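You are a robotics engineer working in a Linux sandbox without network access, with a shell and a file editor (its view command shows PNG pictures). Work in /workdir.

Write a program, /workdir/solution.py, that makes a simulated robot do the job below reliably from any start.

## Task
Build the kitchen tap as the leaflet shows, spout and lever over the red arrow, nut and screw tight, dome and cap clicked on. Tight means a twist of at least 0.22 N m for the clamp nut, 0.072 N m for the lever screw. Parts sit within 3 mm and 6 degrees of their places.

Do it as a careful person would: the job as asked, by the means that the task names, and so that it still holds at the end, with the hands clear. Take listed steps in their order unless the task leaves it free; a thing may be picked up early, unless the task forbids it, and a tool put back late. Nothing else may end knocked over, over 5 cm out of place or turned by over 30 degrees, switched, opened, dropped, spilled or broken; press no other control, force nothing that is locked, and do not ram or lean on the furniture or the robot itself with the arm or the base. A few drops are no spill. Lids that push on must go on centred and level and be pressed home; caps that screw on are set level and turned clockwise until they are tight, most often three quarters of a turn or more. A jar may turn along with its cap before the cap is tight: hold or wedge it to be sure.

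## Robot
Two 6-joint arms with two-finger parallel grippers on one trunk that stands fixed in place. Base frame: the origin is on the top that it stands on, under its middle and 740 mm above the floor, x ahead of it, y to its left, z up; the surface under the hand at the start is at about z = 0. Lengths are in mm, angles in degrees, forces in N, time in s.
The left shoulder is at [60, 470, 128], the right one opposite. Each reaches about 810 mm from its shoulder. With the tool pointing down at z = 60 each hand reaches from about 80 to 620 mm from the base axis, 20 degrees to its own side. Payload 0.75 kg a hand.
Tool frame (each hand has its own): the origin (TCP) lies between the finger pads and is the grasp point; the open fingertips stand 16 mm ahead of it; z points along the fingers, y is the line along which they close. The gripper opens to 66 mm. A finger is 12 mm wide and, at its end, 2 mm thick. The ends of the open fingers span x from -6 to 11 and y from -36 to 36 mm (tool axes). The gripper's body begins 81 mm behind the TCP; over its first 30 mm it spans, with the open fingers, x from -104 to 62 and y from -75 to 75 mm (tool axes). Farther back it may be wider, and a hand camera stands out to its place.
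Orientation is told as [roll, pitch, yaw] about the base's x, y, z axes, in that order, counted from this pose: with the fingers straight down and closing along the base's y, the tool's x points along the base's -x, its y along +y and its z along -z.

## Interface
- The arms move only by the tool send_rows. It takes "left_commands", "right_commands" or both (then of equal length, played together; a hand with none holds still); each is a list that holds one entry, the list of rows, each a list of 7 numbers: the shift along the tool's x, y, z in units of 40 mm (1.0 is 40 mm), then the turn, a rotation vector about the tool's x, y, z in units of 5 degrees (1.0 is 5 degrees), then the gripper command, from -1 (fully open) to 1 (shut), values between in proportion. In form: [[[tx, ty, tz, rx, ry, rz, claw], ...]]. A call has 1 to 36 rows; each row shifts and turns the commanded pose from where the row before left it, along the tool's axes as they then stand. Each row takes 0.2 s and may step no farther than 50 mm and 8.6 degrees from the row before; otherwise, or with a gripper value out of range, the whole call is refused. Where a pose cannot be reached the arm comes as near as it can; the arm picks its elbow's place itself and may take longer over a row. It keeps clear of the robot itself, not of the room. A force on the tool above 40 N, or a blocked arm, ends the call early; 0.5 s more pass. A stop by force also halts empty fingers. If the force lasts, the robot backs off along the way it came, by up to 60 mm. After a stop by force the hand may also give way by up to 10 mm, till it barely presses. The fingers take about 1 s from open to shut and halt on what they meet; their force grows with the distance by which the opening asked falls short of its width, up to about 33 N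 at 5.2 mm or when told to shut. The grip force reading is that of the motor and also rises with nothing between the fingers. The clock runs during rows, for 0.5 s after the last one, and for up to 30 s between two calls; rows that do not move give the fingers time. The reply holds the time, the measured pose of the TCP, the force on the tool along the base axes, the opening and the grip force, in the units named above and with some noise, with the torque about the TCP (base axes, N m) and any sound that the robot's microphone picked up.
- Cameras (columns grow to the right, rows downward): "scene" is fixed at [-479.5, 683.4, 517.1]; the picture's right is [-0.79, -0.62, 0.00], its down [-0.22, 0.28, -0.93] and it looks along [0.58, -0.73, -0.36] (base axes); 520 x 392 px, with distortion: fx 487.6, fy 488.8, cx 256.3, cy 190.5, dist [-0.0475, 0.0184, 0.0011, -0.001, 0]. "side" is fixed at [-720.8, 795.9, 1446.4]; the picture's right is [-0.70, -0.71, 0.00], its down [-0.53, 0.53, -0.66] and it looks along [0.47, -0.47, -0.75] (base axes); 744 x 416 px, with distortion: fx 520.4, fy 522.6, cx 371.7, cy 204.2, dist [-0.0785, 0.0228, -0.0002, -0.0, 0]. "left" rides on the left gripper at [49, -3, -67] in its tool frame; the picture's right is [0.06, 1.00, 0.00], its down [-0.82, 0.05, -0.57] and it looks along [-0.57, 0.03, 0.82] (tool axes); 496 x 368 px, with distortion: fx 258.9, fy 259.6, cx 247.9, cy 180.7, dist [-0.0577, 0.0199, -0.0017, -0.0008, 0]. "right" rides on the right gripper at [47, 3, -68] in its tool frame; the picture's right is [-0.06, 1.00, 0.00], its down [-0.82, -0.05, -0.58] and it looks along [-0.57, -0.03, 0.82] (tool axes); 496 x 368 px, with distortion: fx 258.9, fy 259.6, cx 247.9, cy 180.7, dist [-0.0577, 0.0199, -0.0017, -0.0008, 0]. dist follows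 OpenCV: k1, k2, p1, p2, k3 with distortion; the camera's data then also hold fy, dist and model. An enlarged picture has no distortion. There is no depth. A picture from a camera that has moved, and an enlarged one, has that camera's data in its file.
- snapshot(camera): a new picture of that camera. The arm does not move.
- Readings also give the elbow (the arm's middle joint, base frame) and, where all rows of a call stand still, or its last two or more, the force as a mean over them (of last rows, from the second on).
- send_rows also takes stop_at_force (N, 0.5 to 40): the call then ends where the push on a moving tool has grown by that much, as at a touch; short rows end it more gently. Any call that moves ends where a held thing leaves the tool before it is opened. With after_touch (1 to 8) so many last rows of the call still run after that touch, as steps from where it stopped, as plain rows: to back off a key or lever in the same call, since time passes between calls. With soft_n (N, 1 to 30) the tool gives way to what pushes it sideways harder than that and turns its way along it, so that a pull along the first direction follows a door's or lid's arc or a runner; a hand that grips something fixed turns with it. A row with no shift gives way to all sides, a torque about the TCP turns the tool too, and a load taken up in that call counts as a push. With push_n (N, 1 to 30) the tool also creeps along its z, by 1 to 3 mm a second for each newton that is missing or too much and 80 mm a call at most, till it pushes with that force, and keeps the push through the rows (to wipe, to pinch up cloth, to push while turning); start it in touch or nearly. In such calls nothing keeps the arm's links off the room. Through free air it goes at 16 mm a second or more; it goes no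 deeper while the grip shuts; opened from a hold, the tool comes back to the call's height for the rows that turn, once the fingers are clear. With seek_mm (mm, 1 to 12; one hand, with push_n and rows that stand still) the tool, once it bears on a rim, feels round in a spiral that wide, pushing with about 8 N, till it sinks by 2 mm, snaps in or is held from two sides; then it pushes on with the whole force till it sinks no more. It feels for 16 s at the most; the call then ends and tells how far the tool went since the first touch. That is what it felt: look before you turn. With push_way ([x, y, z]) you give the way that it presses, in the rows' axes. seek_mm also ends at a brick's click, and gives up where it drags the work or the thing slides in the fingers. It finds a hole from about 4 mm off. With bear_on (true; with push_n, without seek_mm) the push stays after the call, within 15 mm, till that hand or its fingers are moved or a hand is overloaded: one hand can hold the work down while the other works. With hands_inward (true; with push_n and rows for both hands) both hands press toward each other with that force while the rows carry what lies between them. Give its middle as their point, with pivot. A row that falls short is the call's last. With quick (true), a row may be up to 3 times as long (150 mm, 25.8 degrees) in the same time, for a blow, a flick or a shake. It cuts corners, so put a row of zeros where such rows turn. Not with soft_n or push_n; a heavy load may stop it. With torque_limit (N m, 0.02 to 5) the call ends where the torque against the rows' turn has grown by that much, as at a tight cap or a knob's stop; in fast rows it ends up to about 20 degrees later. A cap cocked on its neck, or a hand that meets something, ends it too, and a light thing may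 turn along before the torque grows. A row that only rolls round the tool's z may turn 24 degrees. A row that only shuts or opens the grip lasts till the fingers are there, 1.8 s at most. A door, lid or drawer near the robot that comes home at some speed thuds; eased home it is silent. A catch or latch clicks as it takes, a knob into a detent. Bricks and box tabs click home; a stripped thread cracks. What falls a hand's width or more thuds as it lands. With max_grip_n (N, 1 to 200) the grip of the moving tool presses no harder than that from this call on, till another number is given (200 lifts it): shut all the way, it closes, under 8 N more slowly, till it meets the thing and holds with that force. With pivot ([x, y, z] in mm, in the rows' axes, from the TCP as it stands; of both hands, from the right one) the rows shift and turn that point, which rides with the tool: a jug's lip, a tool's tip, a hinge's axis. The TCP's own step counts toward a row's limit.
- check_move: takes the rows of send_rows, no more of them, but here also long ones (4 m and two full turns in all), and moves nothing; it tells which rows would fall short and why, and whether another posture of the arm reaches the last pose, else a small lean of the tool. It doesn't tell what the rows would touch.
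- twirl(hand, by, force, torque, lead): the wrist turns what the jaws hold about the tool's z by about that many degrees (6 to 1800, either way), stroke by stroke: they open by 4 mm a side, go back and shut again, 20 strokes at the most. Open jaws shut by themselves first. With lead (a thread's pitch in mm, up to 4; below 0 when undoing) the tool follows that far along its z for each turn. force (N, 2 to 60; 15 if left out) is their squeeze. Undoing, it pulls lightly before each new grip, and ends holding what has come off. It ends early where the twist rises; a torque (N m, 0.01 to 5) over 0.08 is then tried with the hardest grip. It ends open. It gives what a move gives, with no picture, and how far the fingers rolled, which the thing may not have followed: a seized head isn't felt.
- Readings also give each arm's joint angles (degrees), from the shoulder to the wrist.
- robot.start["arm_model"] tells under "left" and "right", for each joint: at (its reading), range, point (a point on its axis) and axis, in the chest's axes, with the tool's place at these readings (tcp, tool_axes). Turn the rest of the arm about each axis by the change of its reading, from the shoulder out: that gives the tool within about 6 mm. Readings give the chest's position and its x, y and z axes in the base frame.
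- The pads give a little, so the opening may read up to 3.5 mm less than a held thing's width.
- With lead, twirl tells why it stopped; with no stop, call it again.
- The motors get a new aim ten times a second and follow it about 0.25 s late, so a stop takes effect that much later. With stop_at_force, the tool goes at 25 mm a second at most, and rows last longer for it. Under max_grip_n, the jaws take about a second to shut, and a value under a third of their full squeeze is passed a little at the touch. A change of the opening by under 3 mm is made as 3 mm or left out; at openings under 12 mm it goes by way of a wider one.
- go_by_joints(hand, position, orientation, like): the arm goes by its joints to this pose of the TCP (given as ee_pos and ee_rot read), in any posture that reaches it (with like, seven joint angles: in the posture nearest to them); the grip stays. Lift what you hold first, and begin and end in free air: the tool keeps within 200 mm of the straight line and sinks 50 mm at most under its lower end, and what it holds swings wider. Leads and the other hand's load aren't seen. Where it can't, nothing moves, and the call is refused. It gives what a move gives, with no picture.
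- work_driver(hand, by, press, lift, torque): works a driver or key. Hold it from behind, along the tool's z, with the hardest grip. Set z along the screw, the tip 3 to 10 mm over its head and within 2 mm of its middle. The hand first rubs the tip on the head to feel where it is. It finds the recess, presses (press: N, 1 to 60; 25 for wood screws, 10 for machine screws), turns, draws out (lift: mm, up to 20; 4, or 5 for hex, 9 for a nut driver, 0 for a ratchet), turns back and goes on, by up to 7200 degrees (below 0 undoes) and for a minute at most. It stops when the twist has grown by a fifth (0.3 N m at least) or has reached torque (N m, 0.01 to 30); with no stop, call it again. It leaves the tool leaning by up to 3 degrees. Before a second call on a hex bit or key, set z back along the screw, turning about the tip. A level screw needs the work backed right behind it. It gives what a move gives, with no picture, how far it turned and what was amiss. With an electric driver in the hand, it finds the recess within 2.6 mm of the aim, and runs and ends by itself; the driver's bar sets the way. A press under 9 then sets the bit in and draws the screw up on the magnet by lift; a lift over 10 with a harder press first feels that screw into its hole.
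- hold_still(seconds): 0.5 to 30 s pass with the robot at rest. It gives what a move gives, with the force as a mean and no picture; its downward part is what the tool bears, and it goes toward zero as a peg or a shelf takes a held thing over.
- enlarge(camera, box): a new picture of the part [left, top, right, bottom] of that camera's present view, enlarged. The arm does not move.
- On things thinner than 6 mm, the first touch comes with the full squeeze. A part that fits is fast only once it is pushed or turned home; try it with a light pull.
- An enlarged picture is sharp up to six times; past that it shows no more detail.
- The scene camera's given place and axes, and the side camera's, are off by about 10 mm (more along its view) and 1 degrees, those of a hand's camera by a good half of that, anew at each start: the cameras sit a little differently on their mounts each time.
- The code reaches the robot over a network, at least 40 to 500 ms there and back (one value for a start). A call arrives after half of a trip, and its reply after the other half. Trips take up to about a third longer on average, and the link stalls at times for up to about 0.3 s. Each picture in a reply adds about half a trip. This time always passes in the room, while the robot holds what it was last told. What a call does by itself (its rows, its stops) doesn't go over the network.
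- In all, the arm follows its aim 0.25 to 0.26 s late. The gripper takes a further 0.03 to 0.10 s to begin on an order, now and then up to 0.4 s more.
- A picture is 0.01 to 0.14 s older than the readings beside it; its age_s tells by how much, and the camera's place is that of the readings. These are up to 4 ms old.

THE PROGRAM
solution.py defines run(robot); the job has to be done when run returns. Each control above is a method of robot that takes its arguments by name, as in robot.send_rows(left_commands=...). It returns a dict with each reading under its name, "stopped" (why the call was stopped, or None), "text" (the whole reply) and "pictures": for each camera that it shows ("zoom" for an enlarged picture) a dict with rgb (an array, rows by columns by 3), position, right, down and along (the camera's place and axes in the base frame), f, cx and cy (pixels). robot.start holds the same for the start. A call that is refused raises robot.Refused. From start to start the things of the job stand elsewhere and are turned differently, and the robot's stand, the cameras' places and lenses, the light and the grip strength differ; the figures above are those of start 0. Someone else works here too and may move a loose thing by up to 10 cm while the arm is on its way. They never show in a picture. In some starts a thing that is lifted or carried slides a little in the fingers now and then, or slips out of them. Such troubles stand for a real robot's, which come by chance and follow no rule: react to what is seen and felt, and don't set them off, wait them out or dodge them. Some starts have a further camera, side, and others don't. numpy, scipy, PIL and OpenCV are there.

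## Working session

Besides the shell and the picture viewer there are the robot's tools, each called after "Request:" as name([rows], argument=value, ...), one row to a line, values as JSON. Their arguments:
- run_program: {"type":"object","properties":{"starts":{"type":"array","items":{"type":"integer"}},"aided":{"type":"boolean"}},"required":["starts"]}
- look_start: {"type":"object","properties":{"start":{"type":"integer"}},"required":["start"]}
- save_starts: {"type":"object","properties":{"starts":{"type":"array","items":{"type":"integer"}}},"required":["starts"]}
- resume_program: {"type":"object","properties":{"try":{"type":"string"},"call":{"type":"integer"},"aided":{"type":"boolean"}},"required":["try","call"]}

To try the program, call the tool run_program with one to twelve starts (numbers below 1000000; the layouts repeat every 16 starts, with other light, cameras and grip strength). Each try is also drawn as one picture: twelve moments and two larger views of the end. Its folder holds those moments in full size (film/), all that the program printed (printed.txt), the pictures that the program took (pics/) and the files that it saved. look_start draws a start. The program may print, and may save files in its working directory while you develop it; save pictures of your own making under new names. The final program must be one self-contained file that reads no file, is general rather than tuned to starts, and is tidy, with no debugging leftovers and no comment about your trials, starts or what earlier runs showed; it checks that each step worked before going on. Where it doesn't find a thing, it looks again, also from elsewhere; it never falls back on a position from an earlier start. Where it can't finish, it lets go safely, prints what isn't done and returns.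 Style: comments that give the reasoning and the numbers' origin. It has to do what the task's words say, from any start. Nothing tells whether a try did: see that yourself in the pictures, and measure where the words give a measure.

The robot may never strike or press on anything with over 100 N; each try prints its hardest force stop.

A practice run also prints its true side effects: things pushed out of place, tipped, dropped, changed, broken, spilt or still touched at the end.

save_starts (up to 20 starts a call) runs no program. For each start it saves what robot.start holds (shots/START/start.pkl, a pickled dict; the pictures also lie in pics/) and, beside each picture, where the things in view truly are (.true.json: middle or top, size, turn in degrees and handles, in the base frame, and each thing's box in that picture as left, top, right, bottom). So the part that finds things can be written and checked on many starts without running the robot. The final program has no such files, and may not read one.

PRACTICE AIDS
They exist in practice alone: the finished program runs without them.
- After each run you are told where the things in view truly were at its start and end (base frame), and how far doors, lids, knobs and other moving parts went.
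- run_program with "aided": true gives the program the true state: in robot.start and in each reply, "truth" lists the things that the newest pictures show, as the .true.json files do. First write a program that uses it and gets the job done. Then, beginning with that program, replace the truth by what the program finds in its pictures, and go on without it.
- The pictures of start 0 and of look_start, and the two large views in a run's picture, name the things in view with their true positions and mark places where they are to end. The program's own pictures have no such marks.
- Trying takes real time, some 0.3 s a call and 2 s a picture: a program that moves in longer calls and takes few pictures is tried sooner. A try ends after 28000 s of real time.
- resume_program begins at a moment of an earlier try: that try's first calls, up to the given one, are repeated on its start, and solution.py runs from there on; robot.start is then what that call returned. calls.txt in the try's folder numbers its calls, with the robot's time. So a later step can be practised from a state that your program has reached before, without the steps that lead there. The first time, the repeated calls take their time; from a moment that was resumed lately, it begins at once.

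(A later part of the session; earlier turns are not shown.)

```bash
cd /workdir && cat src/40_vision.py src/45_shapes.py src/46_parts.py
```

```text
# ---------------------------------------------------------------- fitting outlines to pictures

# An edge is told by a step in one mix of red, green and blue, which is higher inside the thing.
# Chrome takes any colour, so there a step of any kind counts.
ANY = np.zeros(3)
RED = np.array([1.0, -1.0, 0.0])
YELLOW = np.array([0.5, 0.5, -1.0])
PALE = np.array([0.7, 0.3, 0.0])
DARK = np.array([0.0, -0.4, -0.6])
BLUE = np.array([-1.0, -0.3, 0.8])
DIRECTIONS = 12  # edge directions told apart in coarse searches


class View:
    """One undistorted picture of a hand camera, with the joint angles at which it was taken."""

    def __init__(self, arm, picture):
        self.arm, self.q, self.width = arm, arm.joints_of(picture), arm.width
        self.rgb = np.ascontiguousarray(picture["rgb"])
        self.f, self.centre = picture["f"], np.array([picture["cx"], picture["cy"]])
        self.size = np.array(self.rgb.shape[1::-1])

    @property
    def camera(self):
        """Worked out anew each time, so that old pictures gain from a later calibration."""
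        return self.arm.tool_at(self.q) @ self.arm.mount

    def pixels(self, in_camera):
        return self.centre + self.f * in_camera[..., :2] / np.maximum(in_camera[..., 2:], 1.0)

    def project(self, points):
        return self.pixels(apply(inv(self.camera), points))

    def rays(self, pixels):
        flat = (np.asarray(pixels, float) - self.centre) / self.f
        return unit(np.concatenate([flat, np.ones_like(flat[..., :1])], -1) @ self.camera[:3, :3].T)

    def on_level(self, pixels, height):
        eye, rays = self.camera[:3, 3], self.rays(pixels)
        return eye + rays * (height - eye[2]) / np.minimum(rays[..., 2:], -1e-3)

    def shows(self, pixels, border=3):
        return ((pixels > border) & (pixels < self.size - 1 - border)).all(-1)

    def reduced(self, point, scale):
        """The same view shrunk, if need be, till a pixel is so many mm at that point."""
        factor = np.linalg.norm(point - self.camera[:3, 3]) / (self.f * scale)
        if factor > 0.9:
            return self
        small = copy.copy(self)
        small.rgb = cv2.resize(self.rgb, None, fx=factor, fy=factor, interpolation=cv2.INTER_AREA)
        small.f, small.centre = self.f * factor, (self.centre + 0.5) * factor - 0.5
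        small.size = np.array(small.rgb.shape[1::-1])
        return small

    def smooth(self):
        return cv2.GaussianBlur(self.rgb.astype(np.float32), (0, 0), 0.8)

    def mask_of(self, solids):
        """The pixels covered by convex solids, each given by points in the camera's frame."""
        mask = np.zeros(self.rgb.shape[:2], np.uint8)
        for solid in solids:
            corners = np.clip(self.pixels(solid), -5000, 5000)
            cv2.fillConvexPoly(mask, cv2.convexHull(np.round(corners).astype(np.int32)), 1)
        return mask

    def fingers(self):
        to_camera = inv(self.arm.mount)
        mask = self.mask_of([apply(to_camera, finger) for finger in finger_solids(self.width)])
        return cv2.dilate(mask, np.ones((7, 7), np.uint8))


class Outline:
    """Points along a thing's visible edges: place, direction, outward side and kind of edge."""

    def __init__(self):
        self.rows = np.zeros((0, 4, 3))

    def add(self, points, along, outward, mix):
        self.rows = np.concatenate([self.rows, np.stack(np.broadcast_arrays(points, along, outward, mix), 1)])

    def line(self, a, b, outward, mix, count):
        a, b = np.asarray(a, float), np.asarray(b, float)
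        self.add(a + (b - a) * np.linspace(0.12, 0.88, count)[:, None], unit(b - a), outward, mix)

    def circle(self, radius, height, mix, angles, outward=1):
        spokes = compass(angles)
        self.add(spokes * radius + Z * height, compass(angles + 90), spokes * outward, mix)

    def flanks(self, radius, low, high, eye, mix, count):
        """The two lines along which an upright cylinder turns away from the eye."""
        distance = math.hypot(*eye[:2])
        if distance > 1.5 * radius:
            spread = math.degrees(math.acos(radius / distance))
            for spoke in compass(swing(Z, X, eye) + np.array([spread, -spread])):
                self.line(spoke * radius + Z * low, spoke * radius + Z * high, spoke, mix, count)

    def keep(self, which):
        self.rows = self.rows[which]
        return self

    @property
    def points(self):
        return self.rows[:, 0]


class Overlay:
    """An outline laid over one picture."""

    def __init__(self, view, camera, outline, hidden):
        self.view, self.to_camera, self.outline, self.hidden = view, inv(camera), outline, hidden
        self.image = view.smooth()
        self.slopes = np.stack([cv2.Sobel(self.image, cv2.CV_32F, *d, ksize=3) / 8 for d in ((1, 0), (0, 1))])
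        # Most of any picture is plain, so the median slope is the camera's grain.
        self.grain = max(0.8, float(np.median(np.linalg.norm(self.slopes[0, ::3, ::3], axis=-1))))

    def lay(self, T):
        """Model points in sight, their pixels, outward normals in the picture and colour mixes."""
        relative = self.to_camera @ T
        points, along, outward, mix = self.outline(inv(relative)[:3, 3]).rows.transpose(1, 0, 2)
        at, ahead, outside = (self.view.pixels(apply(relative, points + 0.1 * d)) for d in (0, along, outward))
        normals = unit(ahead - at)[:, ::-1] * [1, -1]
        normals *= np.where(((outside - at) * normals).sum(1, keepdims=True) < 0, -1, 1)
        seen = self.view.shows(at)
        columns, rows = np.round(at[seen]).astype(int).T
        seen[seen] = self.hidden[rows, columns] == 0
        return points[seen], at[seen], normals[seen], mix[seen]

    def edge_maps(self):
        """For each direction, how clearly (0 to 1) each pixel lies on an edge of that direction."""
        return edge_maps(self.slopes, self.grain) * (self.hidden == 0)

    def slide(self, T, reach):
        """The best place for the outline within reach (mm) across the line of sight, and its score."""
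        points, at, normals, _ = self.lay(T)
        if len(at) < 12:
            return T, 0.0
        scale = apply(self.to_camera @ T, points.mean(0))[2] / self.view.f
        span = int(min(reach / scale, 150)) + 1
        votes = np.zeros((2 * span + 1, 2 * span + 1), np.float32)
        for corner, direction in zip(np.round(at).astype(int) - span, direction_of(normals)):
            (left, top), (right, bottom) = np.maximum(corner, 0), np.minimum(corner + 2 * span + 1, self.view.size)
            votes[top - corner[1]:bottom - corner[1], left - corner[0]:right - corner[0]] += \
                self.edge_maps[direction, top:bottom, left:right]
        _, score, _, best = cv2.minMaxLoc(votes)
        return shift((np.array(best) - span) * scale @ self.to_camera[:2, :3]) @ T, score / (len(at) + 10)

    def match(self, T, reach):
        """For each model point, the likeliest edge within reach (pixels) along its normal."""
        points, at, normals, mix = self.lay(T)
        if not len(at):
            return points, at, normals, np.zeros(0)
        steps = np.arange(-reach - 3.5, reach + 3.6, 0.5)
        grid = (at[:, None] + normals[:, None] * steps[:, None]).astype(np.float32)
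        colours = cv2.remap(self.image, grid, None, cv2.INTER_LINEAR, borderMode=cv2.BORDER_REPLICATE)
        fall = colours[:, :-2] - colours[:, 2:]
        rise = np.where(mix.any(1)[:, None], 1.5 * np.einsum("nsc,nc->ns", fall, mix), np.linalg.norm(fall, axis=2))
        before, here, after, steps = rise[:, 4:-6], rise[:, 5:-5], rise[:, 6:-4], steps[6:-6]
        sharp = here - np.minimum(rise[:, :-10], rise[:, 10:]).clip(0)  # a shadow's slope goes on to both sides
        clarity = np.where((here >= before) & (here > after) & (sharp > 2.5 * self.grain) & (sharp > 0.3 * here),
                           sharp / (np.abs(sharp) + 8 * self.grain), 0)
        pick = np.arange(len(at)), (clarity * np.exp(-0.5 * (steps / reach) ** 2)).argmax(1)
        between = 0.25 * (before[pick] - after[pick]) / np.minimum(before[pick] - 2 * here[pick] + after[pick], -1e-6)
        offsets = steps[pick[1]] + np.clip(between, -0.5, 0.5)
        return points, at + normals * offsets[:, None], normals, clarity[pick]


def direction_of(normals):
    return np.round(np.arctan2(normals[..., 1], normals[..., 0]) / np.pi * DIRECTIONS).astype(int) % DIRECTIONS


def edge_maps(slopes, grain):
    xx, xy, yy = ((slopes[i] * slopes[j]).sum(-1) for i, j in ((0, 0), (0, 1), (1, 1)))
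    energy = xx + yy + 1e-6
    # Dividing by the strongest slope nearby keeps a glaring edge as thin as a faint one.
    clarity = np.sqrt(energy / (cv2.dilate(energy, np.ones((5, 5), np.uint8)) + (5 * grain) ** 2))
    maps = []
    for c, s, _ in compass(np.arange(DIRECTIONS) * 180 / DIRECTIONS).tolist():
        maps.append(clarity * ((c * c * xx + 2 * c * s * xy + s * s * yy) / energy) ** 4)
    return np.array(maps)


Fit = collections.namedtuple("Fit", "pose share count information")


def refine(overlays, T, expected, spread, reaches=(4, 3, 2, 1.5)):
    """Move a pose until its outline lies on the pictures' edges.

    spread tells how far (degrees about, mm along the bench's axes) it may be from the expected one.
    The result's share is the part of the outline in sight that found an edge.
    """
    def varied(six):
        return pose(rot(six[:3]) @ expected[:3, :3], expected[:3, 3] + six[3:])

    def misses(moved):
        return np.concatenate([((o.view.pixels(apply(o.to_camera @ moved, points)) - found) * normals).sum(1)
                               for o, (points, found, normals, _) in zip(overlays, matches)])

    x, prior = np.r_[rotvec(T @ inv(expected)), (T - expected)[:3, 3]], np.diag(1 / np.square(spread))
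    for reach in reaches:
        matches = [overlay.match(varied(x), reach) for overlay in overlays]
        clarity = np.concatenate([match[3] for match in matches])
        if len(clarity) < 12:
            return Fit(T, 0.0, 0, np.zeros((6, 6)))
        for _ in range(3):
            miss, slope = jacobian(lambda six: misses(varied(six)), x)
            weights = clarity / (1 + (miss / (0.3 * reach)) ** 2)
            x = x - np.linalg.solve(slope.T * weights @ slope + prior, slope.T @ (weights * miss) + prior @ x)
    T = varied(x)
    miss, slope = jacobian(lambda six: misses(T @ from_six(six)), np.zeros(6))
    hits = (np.abs(miss) < 1.0) & (clarity > 0)
    return Fit(T, hits.mean(), int(hits.sum()), slope[hits].T @ slope[hits])


# ---------------------------------------------------------------- the stand and the hand

# The stand's frame lies on the bench under the tap body, with x along the red arrow.
SLAB_TOP, SLAB_BACK, SLAB_FRONT, SLAB_SIDE, SLAB_BEVEL = 50.0, -74.5, 75.5, 55.0, 2.5
BODY_RADIUS, BODY_TOP = 20.5, 124.0
ARROW = np.c_[[67.1, 50.9, 50.9, 37.5, 37.5, 50.9, 50.9], [0, 16, 5.3, 5.3, -5.3, -5.3, -16], [SLAB_TOP] * 7]


def stand_outline(eye):
    outline = Outline()
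    for a, b in zip(ARROW, np.roll(ARROW, -1, 0)):
        outline.line(a, b, cross(b - a, Z), RED, int(np.linalg.norm(b - a) / 2.4))
    corners = np.array([(SLAB_FRONT, SLAB_SIDE, SLAB_TOP), (SLAB_BACK, SLAB_SIDE, SLAB_TOP),
                        (SLAB_BACK, -SLAB_SIDE, SLAB_TOP), (SLAB_FRONT, -SLAB_SIDE, SLAB_TOP)])
    for a, b in zip(corners, np.roll(corners, -1, 0)):
        outward = unit(cross(b - a, Z))
        behind = (a - eye) @ outward
        if behind > 0:  # only the far edges stand out against the bench
            bevel = SLAB_BEVEL * (outward if behind > eye[2] - SLAB_TOP else Z)
            outline.line(a - bevel, b - bevel, outward, PALE, 20)
    # Drop what the body hides: lines of sight that pass through it below its top.
    sight = outline.points[:, None] + (eye - outline.points)[:, None] * \
        np.linspace(0, (BODY_TOP + 2 - SLAB_TOP) / max(eye[2] - SLAB_TOP, 80), 30)[:, None]
    outline.keep(np.hypot(sight[..., 0], sight[..., 1]).min(1) > BODY_RADIUS + 2)
    outline.flanks(BODY_RADIUS, SLAB_TOP, BODY_TOP, eye, YELLOW, 16)
    facing = swing(Z, X, eye)
    spread = math.degrees(math.acos(min(1.0, BODY_RADIUS / math.hypot(*eye[:2]))))
    far_rim = facing + np.linspace(spread + 6, 354 - spread, 30)
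    outline.circle(BODY_RADIUS, BODY_TOP, YELLOW, far_rim[np.abs(wrap(far_rim - 180)) > 16])  # but for the notch
    if spread > 50:
        outline.circle(BODY_RADIUS, SLAB_TOP, YELLOW, facing + np.linspace(6 - spread, spread - 6, 20))
    return outline


# A fingertip ends 15.8 mm ahead of the TCP and spans x from -1.3 to 8.7, so its middle is off the tool's axis.
TIP_Z, TIP_FAR, TIP_NEAR, TIP_THICKNESS = 15.8, -1.3, 8.7, 1.6
FINGER_TAPER = [0.38, 0.2, 0.11, 0.42]  # growth per mm behind the tip: far side, camera side, inner face, back


def finger_section(width, back):
    """Corners of the +y finger some mm behind its tip: far inner, near inner, near outer, far outer."""
    far, near = TIP_FAR - FINGER_TAPER[0] * back, TIP_NEAR + FINGER_TAPER[1] * back
    inner = width / 2 + FINGER_TAPER[2] * back
    outer = width / 2 + TIP_THICKNESS + FINGER_TAPER[3] * min(back, 56)
    return np.c_[[far, near, near, far], [inner, inner, outer, outer], np.full(4, TIP_Z - back)]


def finger_solids(width):
    """Each finger as two convex pieces: the blade, and the knuckle beside the camera."""
    blade = np.vstack([finger_section(width, back) for back in (0, 56, 75)])
    knuckle = np.vstack([finger_section(width, 54), finger_section(width, 64) + 9 * X,
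                         finger_section(width, 76) + 6 * X])
    return [solid * [1, side, 1] for solid in (blade, knuckle) for side in (1, -1)]


def finger_outline(width):
    outline = Outline()
    for side in (1, -1):
        tip, root = (finger_section(width, back) * [1, side, 1] for back in (0, 14))
        outline.line(tip[0], tip[1], -side * Y, DARK, 14)
        outline.line(tip[0], root[0], -side * Y, DARK, 14)
        outline.line(tip[2], root[2], X, DARK, 14)
    return outline


# ---------------------------------------------------------------- the parts

class Prism:
    """A piece of a part, upright in its own frame: round (a radius) or flat-sided (corners).

    edges names those that show well. A chrome wall mirrors the bench, so its foot does not.
    """

    def __init__(self, section, low, high, edges, mix=ANY, hole=False, frame=np.eye(4)):
        self.low, self.high, self.edges, self.mix, self.hole, self.frame = low, high, edges, mix, hole, frame
        self.radius = section if np.isscalar(section) else None
        self.corners = compass(np.arange(0, 360, 15)) * section if self.radius else section
        sides = np.roll(self.corners, -1, 0) - self.corners
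        self.normals = unit(np.cross(sides, Z))
        if self.radius:
            angles = np.linspace(0, 360, 20 + 4 * int(section / 3), endpoint=False)
            self.rim = compass(angles) * section, compass(angles + 90), compass(angles)
        else:
            counts = np.clip(np.linalg.norm(sides, axis=1) / 3, 4, 40).astype(int)
            which, part = np.array([(k, (i + 0.5) / n) for k, n in enumerate(counts) for i in range(n)]).T
            which = which.astype(int)
            self.rim = self.corners[which] + sides[which] * part[:, None], unit(sides)[which], self.normals[which]

    @property
    def hull(self):
        return apply(self.frame, np.vstack([self.corners + Z * self.low, self.corners + Z * self.high]))

    def skin(self):
        """Points all over its wall and top."""
        heights = np.linspace(self.low, self.high, 2 + int((self.high - self.low) / 4))
        return apply(self.frame, np.vstack([self.rim[0] + Z * height for height in heights]
                                           + [self.rim[0] * share + Z * self.high for share in np.arange(0, 1, 0.125)]))

    def holds(self, points):
        """Which points are inside; a margin of 0.15 mm keeps an edge from hiding itself."""
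        local, margin = apply(inv(self.frame), points), -0.15 if self.hole else 0.15
        inside = (local[:, 2] > self.low + margin) & (local[:, 2] < self.high - margin)
        if self.radius:
            inside &= local[:, 0] ** 2 + local[:, 1] ** 2 < (self.radius - margin) ** 2
        else:
            inside[inside] = (local[inside] @ self.normals.T < (self.corners * self.normals).sum(1) - margin).all(1)
        return inside

    def outline(self, eye):
        eye, outline = apply(inv(self.frame), eye), Outline()
        points, along, outward = self.rim
        for name, height, facing in (("top", self.high, eye[2] > self.high), ("foot", self.low, eye[2] < self.low)):
            if name in self.edges:
                side = -outward if self.hole else outward
                between_faces = (((eye - points) * side).sum(1) > 0) == facing
                outline.add(points + Z * height, along, side, np.where(between_faces[:, None], ANY, self.mix))
        if "sides" in self.edges:
            count = int(np.clip((self.high - self.low) / 2.5, 4, 24))
            if self.radius:
                outline.flanks(self.radius, self.low, self.high, eye, self.mix, count)
            else:
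                facing = ((eye - self.corners) * self.normals).sum(1) > 0
                for corner in self.corners[facing != np.roll(facing, 1)]:
                    outline.line(corner + Z * self.low, corner + Z * self.high, corner - self.corners.mean(0),
                                 self.mix, count)
        outline.rows[:, :3] = outline.rows[:, :3] @ self.frame[:3, :3].T
        outline.rows[:, 0] += self.frame[:3, 3]
        return outline


def box(back, front, side):
    return np.array([(front, side, 0), (back, side, 0), (back, -side, 0), (front, -side, 0)], float)


def twelve_sided(radius):
    return compass(np.arange(15, 360, 30)) * radius


SIGHT_STEPS = np.r_[0.6, np.arange(1.5, 30, 1.5), np.arange(30, 120, 3)]


class Part:
    """A part in the frame it has on the tap: the origin under its hub, x along the arrow."""

    def __init__(self, name, pieces, seat, entry, span, tips, yaws=range(0, 360, 15), period=0, detail=0.25,
                 rests=((0, 0),)):
        self.name, self.pieces = name, pieces
        self.seat, self.entry = seat, entry  # the origin's height when home, and where it first meets the tap
        self.span, self.tips, self.yaws = span, tips, yaws  # the grip: its width, height and possible turns
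        self.period = period  # the turn after which it looks the same again; 0 for a round part
        self.detail = detail  # mm to a pixel for fitting it
        self.rests = [shift(Z * height) @ turn(Y * tilt) for height, tilt in rests]  # how it can lie on the bench
        self.solids = [piece.hull for piece in pieces if not piece.hole]
        self.corners = np.vstack(self.solids)
        self.skin = np.vstack([piece.skin() for piece in pieces if not piece.hole])
        self.skin = self.skin[np.unique(np.round(self.skin / 3), axis=0, return_index=True)[1]]

    def holds(self, points):
        inside = np.zeros(len(points), bool)
        for piece in self.pieces:
            inside[piece.holds(points)] = not piece.hole
        return inside

    def hides(self, points, eye):
        sight = points[:, None] + unit(eye - points)[:, None] * SIGHT_STEPS[:, None]
        return self.holds(sight.reshape(-1, 3)).reshape(sight.shape[:2]).any(1)

    def outline(self, eye):
        outline = Outline()
        outline.rows = np.concatenate([piece.outline(eye).rows for piece in self.pieces if piece.edges])
        return outline.keep(~self.hides(outline.points, eye))


BODY = Prism(BODY_RADIUS, SLAB_TOP, BODY_TOP, "")
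SLAB = Prism(box(SLAB_BACK, SLAB_FRONT, SLAB_SIDE), 0, SLAB_TOP, "")
BASE_RING = Part("base ring", [
    Prism(28.0, 0, 10, "top"), Prism(22.6, 9.4, 10, "top", hole=True), Prism(21.45, 0, 9.15, "top", hole=True),
], seat=50, entry=124, span=54, tips=2.5)
SPOUT = Part("spout", [
    Prism(25.9, 0, 48, "top"), Prism(9, 30, 185, "sides", frame=shift(Z * 16) @ turn(Y * 72)),
    Prism(10, 52, 80, "", frame=shift(X * 181)), Prism(21.3, 0, 48, "top", hole=True),
], seat=59, entry=124, span=50, tips=41.5, yaws=(90, 270), period=360, detail=0.35, rests=((6.3, 14), (0, 0)))
SLIP_RING = Part("slip ring", [
    Prism(26.0, 0, 5, "top foot"), Prism(21.4, 1, 5, "top foot", hole=True), Prism(22.4, 0, 1, "", hole=True),
], seat=107, entry=124, span=50, tips=1.0, rests=((12, 0), (0, 0)))
CARTRIDGE = Part("cartridge", [
    Prism(17.5, 0, 33.5, "top foot sides"), Prism(12.1, 33.5, 48, "top foot sides"),
    Prism(box(-4.75, 4.75, 4.75), 48, 66, "top foot sides", YELLOW),
    Prism(box(-20.5, -17, 3), 23, 33, "top foot sides", RED),
], seat=91, entry=124, span=24, tips=37, period=360)
NUT = Part("clamp nut", [
    Prism(twelve_sided(24.4), 0, 14, "top foot sides", YELLOW), Prism(twelve_sided(13.35), 0, 14, "top", hole=True),
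], seat=115, entry=124, span=47, tips=3, yaws=range(0, 360, 30), period=30)
DOME = Part("dome", [
    Prism(27.9, 0, 17.9, "top"), Prism(24.8, 17, 23, "top"), Prism(14.3, 0, 25, "top", hole=True),
], seat=111.5, entry=129, span=54, tips=8)
LEVER = Part("lever", [
    Prism(18.5, 0, 16.5, ""), Prism(17.6, 16, 18, "top"), Prism(box(18.5, 83.5, 6.5), 7, 14.3, "top"),
    Prism(2.8, 0, 18, "top", hole=True),
], seat=144, entry=157, span=37, tips=5, yaws=(0, 30, 150, 180, 210, 330), period=360, rests=((1.9, 6), (0, 0)))
SCREW = Part("screw", [
    Prism(4.3, 0, 3.2, "foot sides"), Prism(3.7, 3, 4, "top"), Prism(2.3, -14, 0, "foot sides"),
], seat=162, entry=176, span=8.6, tips=-4.3, yaws=(0,), detail=0.1, rests=((4.2, 80),))
CAP = Part("cap", [Prism(10.95, 0, 8.5, "top foot sides")], seat=162, entry=166, span=22, tips=2.5, detail=0.18)
PARTS = [BASE_RING, SPOUT, SLIP_RING, CARTRIDGE, NUT, DOME, LEVER, SCREW, CAP]  # in the leaflet's order


def fit_part(view, part, guesses, reach, spread, detail=0.25):
    """The pose near any of the guesses at which the part's outline best matches the picture."""
    coarse, fine = (Overlay(v, v.camera, part.outline, v.fingers())
                    for v in (view.reduced(guesses[0][:3, 3], detail * k) for k in (3, 1)))
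    starts = sorted((coarse.slide(T, reach) for T in guesses), key=lambda start: -start[1])[:3]
    fits = [refine([fine], refine([coarse], T, T, spread, (3, 2)).pose, T, spread) for T, _ in starts]
    return max(fits, key=lambda fit: fit.count * fit.share)
```

```bash
cd /workdir && cat src/50_calib.py src/60_room.py src/70_cell.py src/80_handling.py
```

```text
# ---------------------------------------------------------------- calibration

def colour_masks(view):
    """Where a picture is brass-yellow and where it is red, by ratios, which the light changes little."""
    r, g, b = view.smooth().transpose(2, 0, 1) + 4
    return (b < 0.55 * r) & (b < 0.66 * g) & (g > 0.6 * r), (g < 0.56 * r) & (b < 0.62 * r) & (b > 0.72 * g)


def fit_stand(view, expected, reach):
    """The stand's pose as this view has it, sought within reach (mm) of the expected one."""
    camera = view.camera
    middle = apply(expected, Z * SLAB_TOP)
    scale = np.linalg.norm(middle - camera[:3, 3]) / view.f
    span = int(reach / scale) + 1
    found = [np.pad(mask.astype(np.float32), span) for mask in colour_masks(view)]
    overlay = Overlay(view, camera, stand_outline, view.fingers())
    starts = []
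    for roll in (-8, -4, 0, 4, 8):  # the wrist's zero errors also turn the picture
        T = shift(middle) @ turn(unit(middle - camera[:3, 3]) * roll) @ shift(-middle) @ expected
        drawn = [view.mask_of([apply(inv(camera) @ T, solid)]).astype(np.float32) for solid in (BODY.hull, ARROW)]
        votes = sum(cv2.matchTemplate(a, b - 0.6 * cv2.blur(b, (31, 31)), cv2.TM_CCORR) / (b.sum() + 300)
                    for a, b in zip(found, drawn))
        _, score, _, best = cv2.minMaxLoc(votes)
        starts.append((score, shift(camera[:3, :2] @ (np.array(best) - span) * scale) @ T))
    starts = [T for _, T in sorted(starts, key=lambda s: -s[0])[:2]]
    fits = [refine([overlay], T, T, [4] * 3 + [15] * 3, (12, 9, 6, 4, 3, 2, 1.5)) for T in starts]
    return max(fits, key=lambda fit: fit.count)


def spot_stand(view):
    """The stand's pose if this picture shows it: a red patch of the arrow's size (400 mm2) beside brass."""
    masks = colour_masks(view)
    _, _, stats, middles = cv2.connectedComponentsWithStats(masks[1].astype(np.uint8))
    for area, middle in zip(stats[1:, cv2.CC_STAT_AREA], view.on_level(middles[1:], SLAB_TOP)):
        depth = apply(inv(view.camera), middle)[2]
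        if 150 < area * (depth / view.f) ** 2 < 800 and depth < 600:
            def likeness(T):
                drawn = [view.mask_of([apply(inv(view.camera) @ T, solid)]) for solid in (BODY.hull, ARROW)]
                return sum((a * b).sum() / (b.sum() + 20) for a, b in zip(masks, drawn))

            guess = max((shift(middle) @ turn(Z * yaw) @ shift(-ARROW.mean(0)) for yaw in range(0, 360, 10)),
                        key=likeness)
            if likeness(guess) > 1 and convincing(fit := fit_stand(view, guess, 20)):
                return fit.pose
    return None


def convincing(fit):
    return fit.share > 0.7 and fit.count > 70


def fit_fingers(view, reach):
    """The tool's pose in the camera's frame, from the two fingertips."""
    overlay = Overlay(view, np.eye(4), lambda eye: finger_outline(view.width), np.zeros(view.rgb.shape[:2]))
    expected = inv(view.arm.mount)
    starts = [overlay.slide(shift(Z * depth) @ expected, reach) for depth in range(-reach, reach + 1, 2)]
    starts = [T for T, _ in sorted(starts, key=lambda s: -s[1])[:4]]
    fits = [refine([overlay], T, expected, [0.6] * 3 + [12] * 3, (5, 3, 2, 1.5)) for T in starts]
    return max(fits, key=lambda fit: fit.count)


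class Calibration:
    """Finds both arms' errors and the stand's pose from all sightings of the stand and of the fingers."""

    def __init__(self, arms, stand):
        self.arms, self.stand = arms, stand
        self.sightings = []

    def note(self, arm, q, in_camera, information, floor):
        """floor is the error (degrees, mm) left however sharp the picture is: gear play and flex."""
        doubt = np.linalg.inv(information + 1e-4 * np.eye(6)) + np.diag(np.repeat(floor, 3) ** 2)
        self.sightings.append((arm, q, in_camera, np.linalg.cholesky(np.linalg.inv(doubt)).T))

    def add_stand(self, view, reach):
        fit = fit_stand(view, self.stand, reach)
        good = convincing(fit)
        if good:
            self.note(view.arm, view.q, inv(view.camera) @ fit.pose, fit.information, (0.08, 0.25))
            self.solve()
        return good

    def add_fingers(self, view, reach):
        fit = fit_fingers(view, reach)
        good = fit.share > 0.8 and fit.count > 65
        if good:
            self.note(view.arm, None, fit.pose, fit.information, (0.15, 0.1))
            self.solve()
        return good

    def adopt(self, x):
        self.stand = pose(rot(Z * x[2]), (x[0], x[1], 0))
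        for arm, errors in zip(self.arms, x[3:].reshape(2, -1)):
            arm.set_errors(errors)

    def misses(self, x):
        self.adopt(x)
        result = []
        for arm, q, in_camera, weight in self.sightings:
            expected = inv(arm.mount) if q is None else inv(arm.tool_at(q) @ arm.mount) @ self.stand
            result.append(weight @ to_six(inv(in_camera) @ expected))
        return np.concatenate(result)

    def solve(self):
        x = np.concatenate([self.stand[:2, 3], [heading(self.stand)]] + [arm.errors for arm in self.arms])
        prior = np.diag(np.r_[0, 0, 0, np.tile(ERROR_SPREAD ** -2, 2)])
        for tolerance in (300, 20, 4):  # first let a new sighting pull, then discount any that disagrees
            miss, slope = jacobian(self.misses, x, 0.01)
            weights = np.repeat(1 / (1 + (miss.reshape(-1, 6) ** 2).sum(1) / tolerance ** 2), 6)
            x = x - np.linalg.solve(slope.T * weights @ slope + prior + 1e-6 * np.eye(len(x)),
                                    slope.T @ (weights * miss) + prior @ x)
        self.adopt(x)


# ---------------------------------------------------------------- keeping clear of things

@functools.lru_cache(None)
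def hand_balls(opening):
    """The hand as balls (x, y, z, radius); those far from the tips are padded, since they stray more."""
    balls = [(55, 0, -75, 18), (35, 0, -80, 14), (-50, 0, -125, 22), (-100, 12, -127, 36), (-100, -12, -127, 36)]
    balls += [(0, y, -97, 24) for y in range(-60, 61, 20)] + [(0, 0, z, 42) for z in (-125, -160, -200)]
    for back in (1, 4, 8, 13, 19, 27, 37, 49, 62, 76):
        (far, inner, z), _, (near, outer, _), _ = finger_section(opening, back)
        near, half = near + 0.13 * back, (outer - inner) / 2
        for x in np.linspace(far + half, near - half, 4):
            balls += [(x, side * (inner + half), z, half + 0.07 * back) for side in (1, -1)]
    return np.array(balls, float)


def arm_balls(arm, q, opening, load=None):
    """Centres and radii of balls round the forearm, the hand and the points that it carries."""
    links = arm.chain.links(q + arm.zeros)
    elbow, wrist = (apply(arm.base @ links[k], arm.chain.points[k]) for k in (2, 4))
    balls = hand_balls(round(opening))
    if load is not None:
        balls = np.vstack([balls, np.c_[load, np.ones(len(load))]])
    centres = apply(arm.base @ links[-1] @ arm.chain.tool, balls[:, :3])
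    return np.vstack([centres, np.linspace(elbow, wrist, 10)]), np.r_[balls[:, 3], np.full(10, 38)]


def load_of(part, held):
    return None if part is None else apply(held, part.skin[::max(1, len(part.skin) // 150)])


class Room:
    """Everything that an arm must not touch, as a cloud of points over the bench."""

    def __init__(self, clouds):
        self.tree = cKDTree(np.vstack(clouds))

    def distance(self, points, limit=80):
        return np.minimum(self.tree.query(points, distance_upper_bound=limit)[0], limit)

    def gap(self, arm, q, opening, load=None, bench=True):
        centres, radii = arm_balls(arm, q, opening, load)
        free = self.distance(centres) - radii
        above = (centres[:, 2] - radii)[bench | (radii > 6)]  # fingertips have to come down to the bench
        return min(free.min(), above.min())

    def gap_along(self, arm, path, load):
        gaps = []
        for a, b in zip(path, path[1:]):
            count = 2 + int(np.abs(b - a) @ [10, 10, 8, 4, 4, 2] / 25)  # mm that the hand moves per degree
            gaps += [self.gap(arm, q, arm.width, load) for q in np.linspace(a, b, count)]
        return min(gaps)

    def route(self, arm, end):
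        """Up, across and down, at the lowest height that leaves room for the arm's 20 mm of play."""
        load, routes = load_of(arm.part, arm.held), []
        for height in (0, 110, 160, 210, 250, 290, 330, 380):
            up, down = raised(arm, arm.q, height), raised(arm, end, height)[::-1]
            gap = min(self.gap_along(arm, [up[-1], down[0]], load),
                      self.gap_along(arm, [arm.q] + up, load) + 22, self.gap_along(arm, down + [end], load) + 22)
            routes.append((gap - height / 100, up[1:] + down))
            if gap > 22:
                return routes[-1][1]
        gap, path = max(routes, key=lambda route: route[0])
        if gap < 4:
            raise Trouble(f"the {arm.side} arm has no clear way")
        return path


def raised(arm, q, height, step=40):
    """Joint angles from q up to a height: straight up while that is in reach, then by the shoulder."""
    path = [q]
    while len(path) < 12 and (T := arm.tool_at(path[-1]))[2, 3] < height - 5:
        rise = min(step, height - T[2, 3])
        q = arm.solve(shift(Z * rise) @ T)
        path.append(path[-1] - SHOULDER * rise / 9 if q is None else q)
    return path


def effort(a, b):
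    """Roughly the seconds between two postures."""
    return (np.abs(a - b) * [1.6, 1.6, 1.3, 1, 1, 1]).max() / 36


def attitude(yaw, pitch=0.0):
    """Fingers down, turned by yaw; a positive pitch swings them towards the camera's side."""
    return turn(Z * yaw) @ DOWN @ turn(Y * pitch)


def viewpoints(arm, target, distances, pitches):
    """Postures that have the target in the upper half of the picture, where the fingers never are."""
    for distance, pitch, yaw in itertools.product(distances, pitches, range(0, 360, 15)):
        sight = apply(arm.mount, distance * unit(np.array([0, -0.2, 1])))
        q = arm.solve(shift(target) @ attitude(yaw, pitch) @ shift(-sight), spare=6)
        if q is not None and q[2] > 30 and abs(q[3]) < 80:
            yield q


# ---------------------------------------------------------------- the two arms on their bench

def grid(xs, ys, zs):
    return np.stack(np.meshgrid(xs, ys, zs, indexing="ij"), -1).reshape(-1, 3).astype(float)


def robot_cloud(arms):
    """The post in the middle, which leans backwards, and the arms' feet."""
    pieces = [Prism(52, 0, 50, ""), Prism(40, 50, 120, ""), Prism(22, 0, 500, "", frame=shift(Z * 100) @ turn(Y * -15))]
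    for arm in arms:
        foot = shift(arm.chain.shoulder * [1, 1, 0])
        pieces += [Prism(radius, 0, height, "", frame=foot) for radius, height in ((108, 8), (68, 85), (55, 170))]
    return np.vstack([piece.skin()[::2] for piece in pieces])


class Cell:
    """What is known of the bench, and how the arms get about on it."""

    def __init__(self, robot):
        self.robot = robot
        self.arms = [Arm(robot, "left"), Arm(robot, "right")]
        self.body = robot_cloud(self.arms)
        # Until the bench has been seen, the hands stay as high as they start, and higher over its far end.
        ys = np.arange(-600, 600, 20)
        self.clutter = np.vstack([grid(np.arange(0, 520, 20), ys, 215), grid(np.arange(520, 800, 20), ys, 270)])
        self.calibration = None
        self.places = {}  # the pose of each part that has been found
        self.overviews, self.details = [], []

    @property
    def stand(self):
        return self.calibration.stand

    def other(self, arm):
        return self.arms[arm is self.arms[0]]

    def room(self, *but):
        clouds = [self.body, self.clutter] + [apply(T, part.skin) for part, T in self.places.items() if part not in but]
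        if self.calibration:
            clouds += [apply(self.stand, piece.skin()) for piece in (SLAB, BODY) if piece not in but]
        return Room(clouds)

    def park(self, arm):
        """Fold an arm up in front of its own shoulder, out of the other one's way."""
        parked = np.array([8.0, -22, 0, 0, 0, 0]) + [0, 0, 95, 0, 100, 0]
        if np.abs(arm.q - parked)[:3].max() > 8:
            arm.follow(self.room().route(arm, parked))

    def travel(self, arm, q):
        if arm.tool_at(q)[1, 3] * np.sign(arm.chain.shoulder[1]) < 380:
            self.park(self.other(arm))
        arm.follow(self.room().route(arm, q))

    def clear_viewpoints(self, arm, target, distances, pitches):
        """Viewpoints with room for the arm and a free line of sight, the nearest first."""
        room, load = self.room(), load_of(arm.part, arm.held)
        for q in sorted(viewpoints(arm, target, distances, pitches), key=lambda q: effort(q, arm.q)):
            if room.gap(arm, q, arm.width, load) > 25:
                yield q

    def scan(self, arm, spots):
        """Pictures from high over these spots: one whole, and four enlarged enough to show a screw."""
        for spot in spots:
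            q = next(self.clear_viewpoints(arm, np.r_[spot, 0], (365, 400), (24, 16)), None)
            if q is not None:
                self.travel(arm, q)
                self.overviews.append(arm.picture((0, 0), (1, 1)))
                for corner in itertools.product((0.07, 0.47), (0.0, 0.40)):
                    self.details.append(arm.picture(corner, np.add(corner, 0.46)))

    def find_stand(self):
        for view in self.overviews:
            found = spot_stand(view)
            if found is not None:
                self.calibration = Calibration(self.arms, pose(rot(Z * heading(found)), found[:3, 3] * [1, 1, 0]))
                self.calibration.add_stand(view, 30)
                return
        raise Trouble("the stand with the tap body is nowhere in sight")

    def calibrate(self, arm, distances, pitches, count):
        """Look at the stand from postures as unlike each other as can be."""
        options = np.array(list(self.clear_viewpoints(arm, apply(self.stand, Z * 80), distances, pitches)))
        chosen = [arm.q]
        for _ in range(min(count, len(options))):
            apart = np.linalg.norm((options[:, None] - chosen) * [3, 2, 1.5, 1, 1.5, 0.6], axis=2).min(1)
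            chosen.append(options[apart.argmax()])
        good = 0
        for q in sorted(chosen[1:], key=lambda q: q[5] * -np.sign(arm.q[5])):
            self.travel(arm, q)
            view = arm.look(apply(self.stand, np.vstack([SLAB.hull[4:], BODY.hull])), 25 if good < 2 else 8)
            good += self.calibration.add_stand(view, 70 if good < 3 else 20)
        return good

    def get_bearings(self):
        for arm in self.arms:
            arm.resync()
        for arm in self.arms:
            self.scan(arm, np.array([(400, 110), (190, 90), (130, 260), (390, 320)]) * [1, np.sign(arm.chain.shoulder[1])])
        self.find_stand()
        for arm in self.arms[::-1]:
            any(self.calibration.add_fingers(view, 36) for view in self.overviews if view.arm is arm)
            for _ in range(4):
                if self.calibration.add_fingers(arm.look(apply(arm.tool, finger_outline(arm.width).points), 4), 8):
                    break
                self.calibrate(arm, (300, 360), (-10, 10, 30), 1)
            self.calibrate(arm, (280, 340, 400), (-15, 0, 15, 30), 6)


# ---------------------------------------------------------------- taking parts and putting them down

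HOVER = 45  # from this far above its grip, the hand's camera sees a part whole, above the fingers
LYING = [0.7, 0.7, 10, 10, 10, 1.5]  # how far a fit may stray from a guess: degrees, then mm
HELD = [4, 4, 4, 2, 2, 2]


def grip_on(part, yaw, pitch):
    """The tool's pose in the part's frame, with the fingertips' lower corners at the part's gripping height."""
    return shift(Z * (part.tips + 5 * abs(math.sin(math.radians(pitch))))) @ attitude(yaw, pitch) @ shift(-TIP * (Z if part is NUT else 1))


def same_way(part, T, like):
    """Of the poses in which the part looks the same as in T, the one turned most like the other."""
    angle = swing(T[:3, 2], T[:3, 0], like[:3, 0])
    return T @ turn(Z * (angle - (wrap(angle, part.period) if part.period else 0)))


class Handling(Cell):

    def opening_for(self, part):
        return min(FULL_OPENING, part.span + 14)

    def grips(self, arm, part, T, pitches):
        """The ways in which an arm can take a part lying at T, the roomiest first."""
        room, opening, options = self.room(part), self.opening_for(part), []
        for yaw, pitch in itertools.product(part.yaws, pitches):
            grip = grip_on(part, yaw, pitch)
            path = [arm.solve(shift(Z * rise) @ T @ grip, spare=5) for rise in (0, 18, 36, HOVER)]
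            if all(q is not None and abs(q[3]) < 80 for q in path):
                gap = min(room.gap(arm, q, opening, bench=False) for q in path)
                if gap > 1:
                    stretch = max(0, 40 - path[-1][2])
                    options.append((abs(pitch) / 4 + effort(arm.q, path[-1]) + stretch / 4 - min(gap, 14), len(options), grip))
        return [grip for _, _, grip in sorted(options)]

    def relook(self, arm, part, reach):
        """Fit a part afresh from where the arm is."""
        T = self.places[part]
        view = arm.look(apply(T, part.corners), reach)
        guesses = [T @ turn(Z * yaw) for yaw in ((0, 10, 20) if part is NUT else (0,))]
        fit = fit_part(view, part, guesses, reach, LYING, part.detail)
        if fit.share < 0.5:
            raise Trouble(f"the {part.name} is not where it was")
        self.places[part] = same_way(part, fit.pose, T)
        return self.places[part]

    def take(self, arm, part, grip):
        arm.opening = self.opening_for(part)
        self.travel(arm, arm.solve(shift(Z * HOVER) @ self.places[part] @ grip))
        T = self.relook(arm, part, 10)
        arm.settle(shift(Z * (part.corners[:, 2].clip(None, 48).max() - part.tips + 4)) @ T @ grip, across=1.0, upright=3)
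        arm.sink(shift(Z * 0.5) @ T @ grip, TIP, 6, arm.force[2] + 5)
        arm.part, arm.held = part, inv(arm.tool) @ self.places.pop(part)
        arm.grip(0)
        arm.lift(35)
        self.check_hold(arm)

    def check_hold(self, arm):
        """Measure how the part sits in the fingers."""
        part = arm.part
        if abs(arm.width - part.span + 1) > 4:
            raise Trouble(f"the {part.name} is not in the fingers")
        T = arm.tool @ arm.held
        fit = fit_part(arm.look(apply(T, part.corners), 6), part, [T], 6, HELD, part.detail)
        if fit.share < 0.4:
            raise Trouble(f"the {part.name} sits askew in the fingers")
        arm.held = inv(arm.tool) @ same_way(part, fit.pose, T)

    def ways_to(self, arm, part, held, T, rises, period):
        """Poses like T, but for turns that don't matter, to which the arm can lower a part that it holds so."""
        room, options = self.room(part, BODY, *self.fitted), []
        for yaw in range(0, 360, period or 15):
            goal = shift(T[:3, 3]) @ turn(Z * yaw) @ pose(T[:3, :3])
            path = [arm.solve(shift(Z * rise) @ goal @ inv(held), spare=6) for rise in rises]
            if all(q is not None for q in path):
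                gap = min(room.gap(arm, q, self.opening_for(part), bench=False) for q in path[1:])
                if gap > 5:
                    options.append((abs(path[0][5]) / 30 + max(0, 45 - path[-1][2]) / 4 - min(gap, 20), yaw, goal))
        return [goal for _, _, goal in sorted(options)]

    def let_go(self, arm, rise=45):
        part = arm.part
        self.places[part], arm.part = arm.tool @ arm.held, None
        arm.relax()
        arm.grip(self.opening_for(part))
        arm.lift(rise)

    def free_spots(self, part):
        """Bare places on the bench between the arms, the roomiest first."""
        spots = grid(np.arange(120, 420, 15), np.arange(-90, 300, 15), 10)
        room = self.room(part).distance(spots, 200).clip(None, np.abs(part.corners[:, 0]).max() + 45)
        return spots[np.argsort(np.abs(spots[:, 1]) / 50 + spots[:, 0] / 100 - room)] * [1, 1, 0]

    def bring(self, part):
        """Move a part to where the fitting arm can take it straight from above."""
        for arm in sorted(self.arms, key=lambda arm: np.linalg.norm(self.places[part][:3, 3] - arm.chain.shoulder)):
            for grip in self.grips(arm, part, self.places[part], np.array([0, 12, -12, 24, -24]) - 80 * (part is SCREW))[:4]:
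                for spot in self.free_spots(part)[:150]:
                    T = shift(spot) @ part.rests[-1 if part is SLIP_RING else 0]
                    if self.fitter.solve(shift(spot + Z * 140) @ DOWN) is None:
                        continue
                    for goal in self.ways_to(arm, part, inv(grip), T, (0, 20, HOVER), 0)[:3]:
                        if self.grips(self.fitter, part, goal, (0,)):
                            self.take(arm, part, grip)
                            return self.set_down(arm, goal)
        raise Trouble(f"the {part.name} is out of reach")

    def set_down(self, arm, goal):
        self.travel(arm, arm.solve(shift(Z * 40) @ goal @ inv(arm.held), spare=0))
        self.check_hold(arm)
        arm.settle(shift(Z * 3) @ goal @ inv(arm.held), arm.held[:3, 3], across=3, upright=2)
        arm.sink(shift(-Z) @ goal @ inv(arm.held), arm.held[:3, 3], 2, arm.force[2] + 3)
        self.let_go(arm)

    def hover(self, arm, T, rise):
        """Go to above a pose, with the shoulder so far back that it need only come forward from there."""
        high, low = arm.solve(shift(Z * rise) @ T, 0), arm.solve(T, 0)
        if high is None or low is None:
            raise Trouble(f"the {arm.side} arm cannot get there")
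        high[1] = min(high[1], low[1])
        self.travel(arm, high)
```

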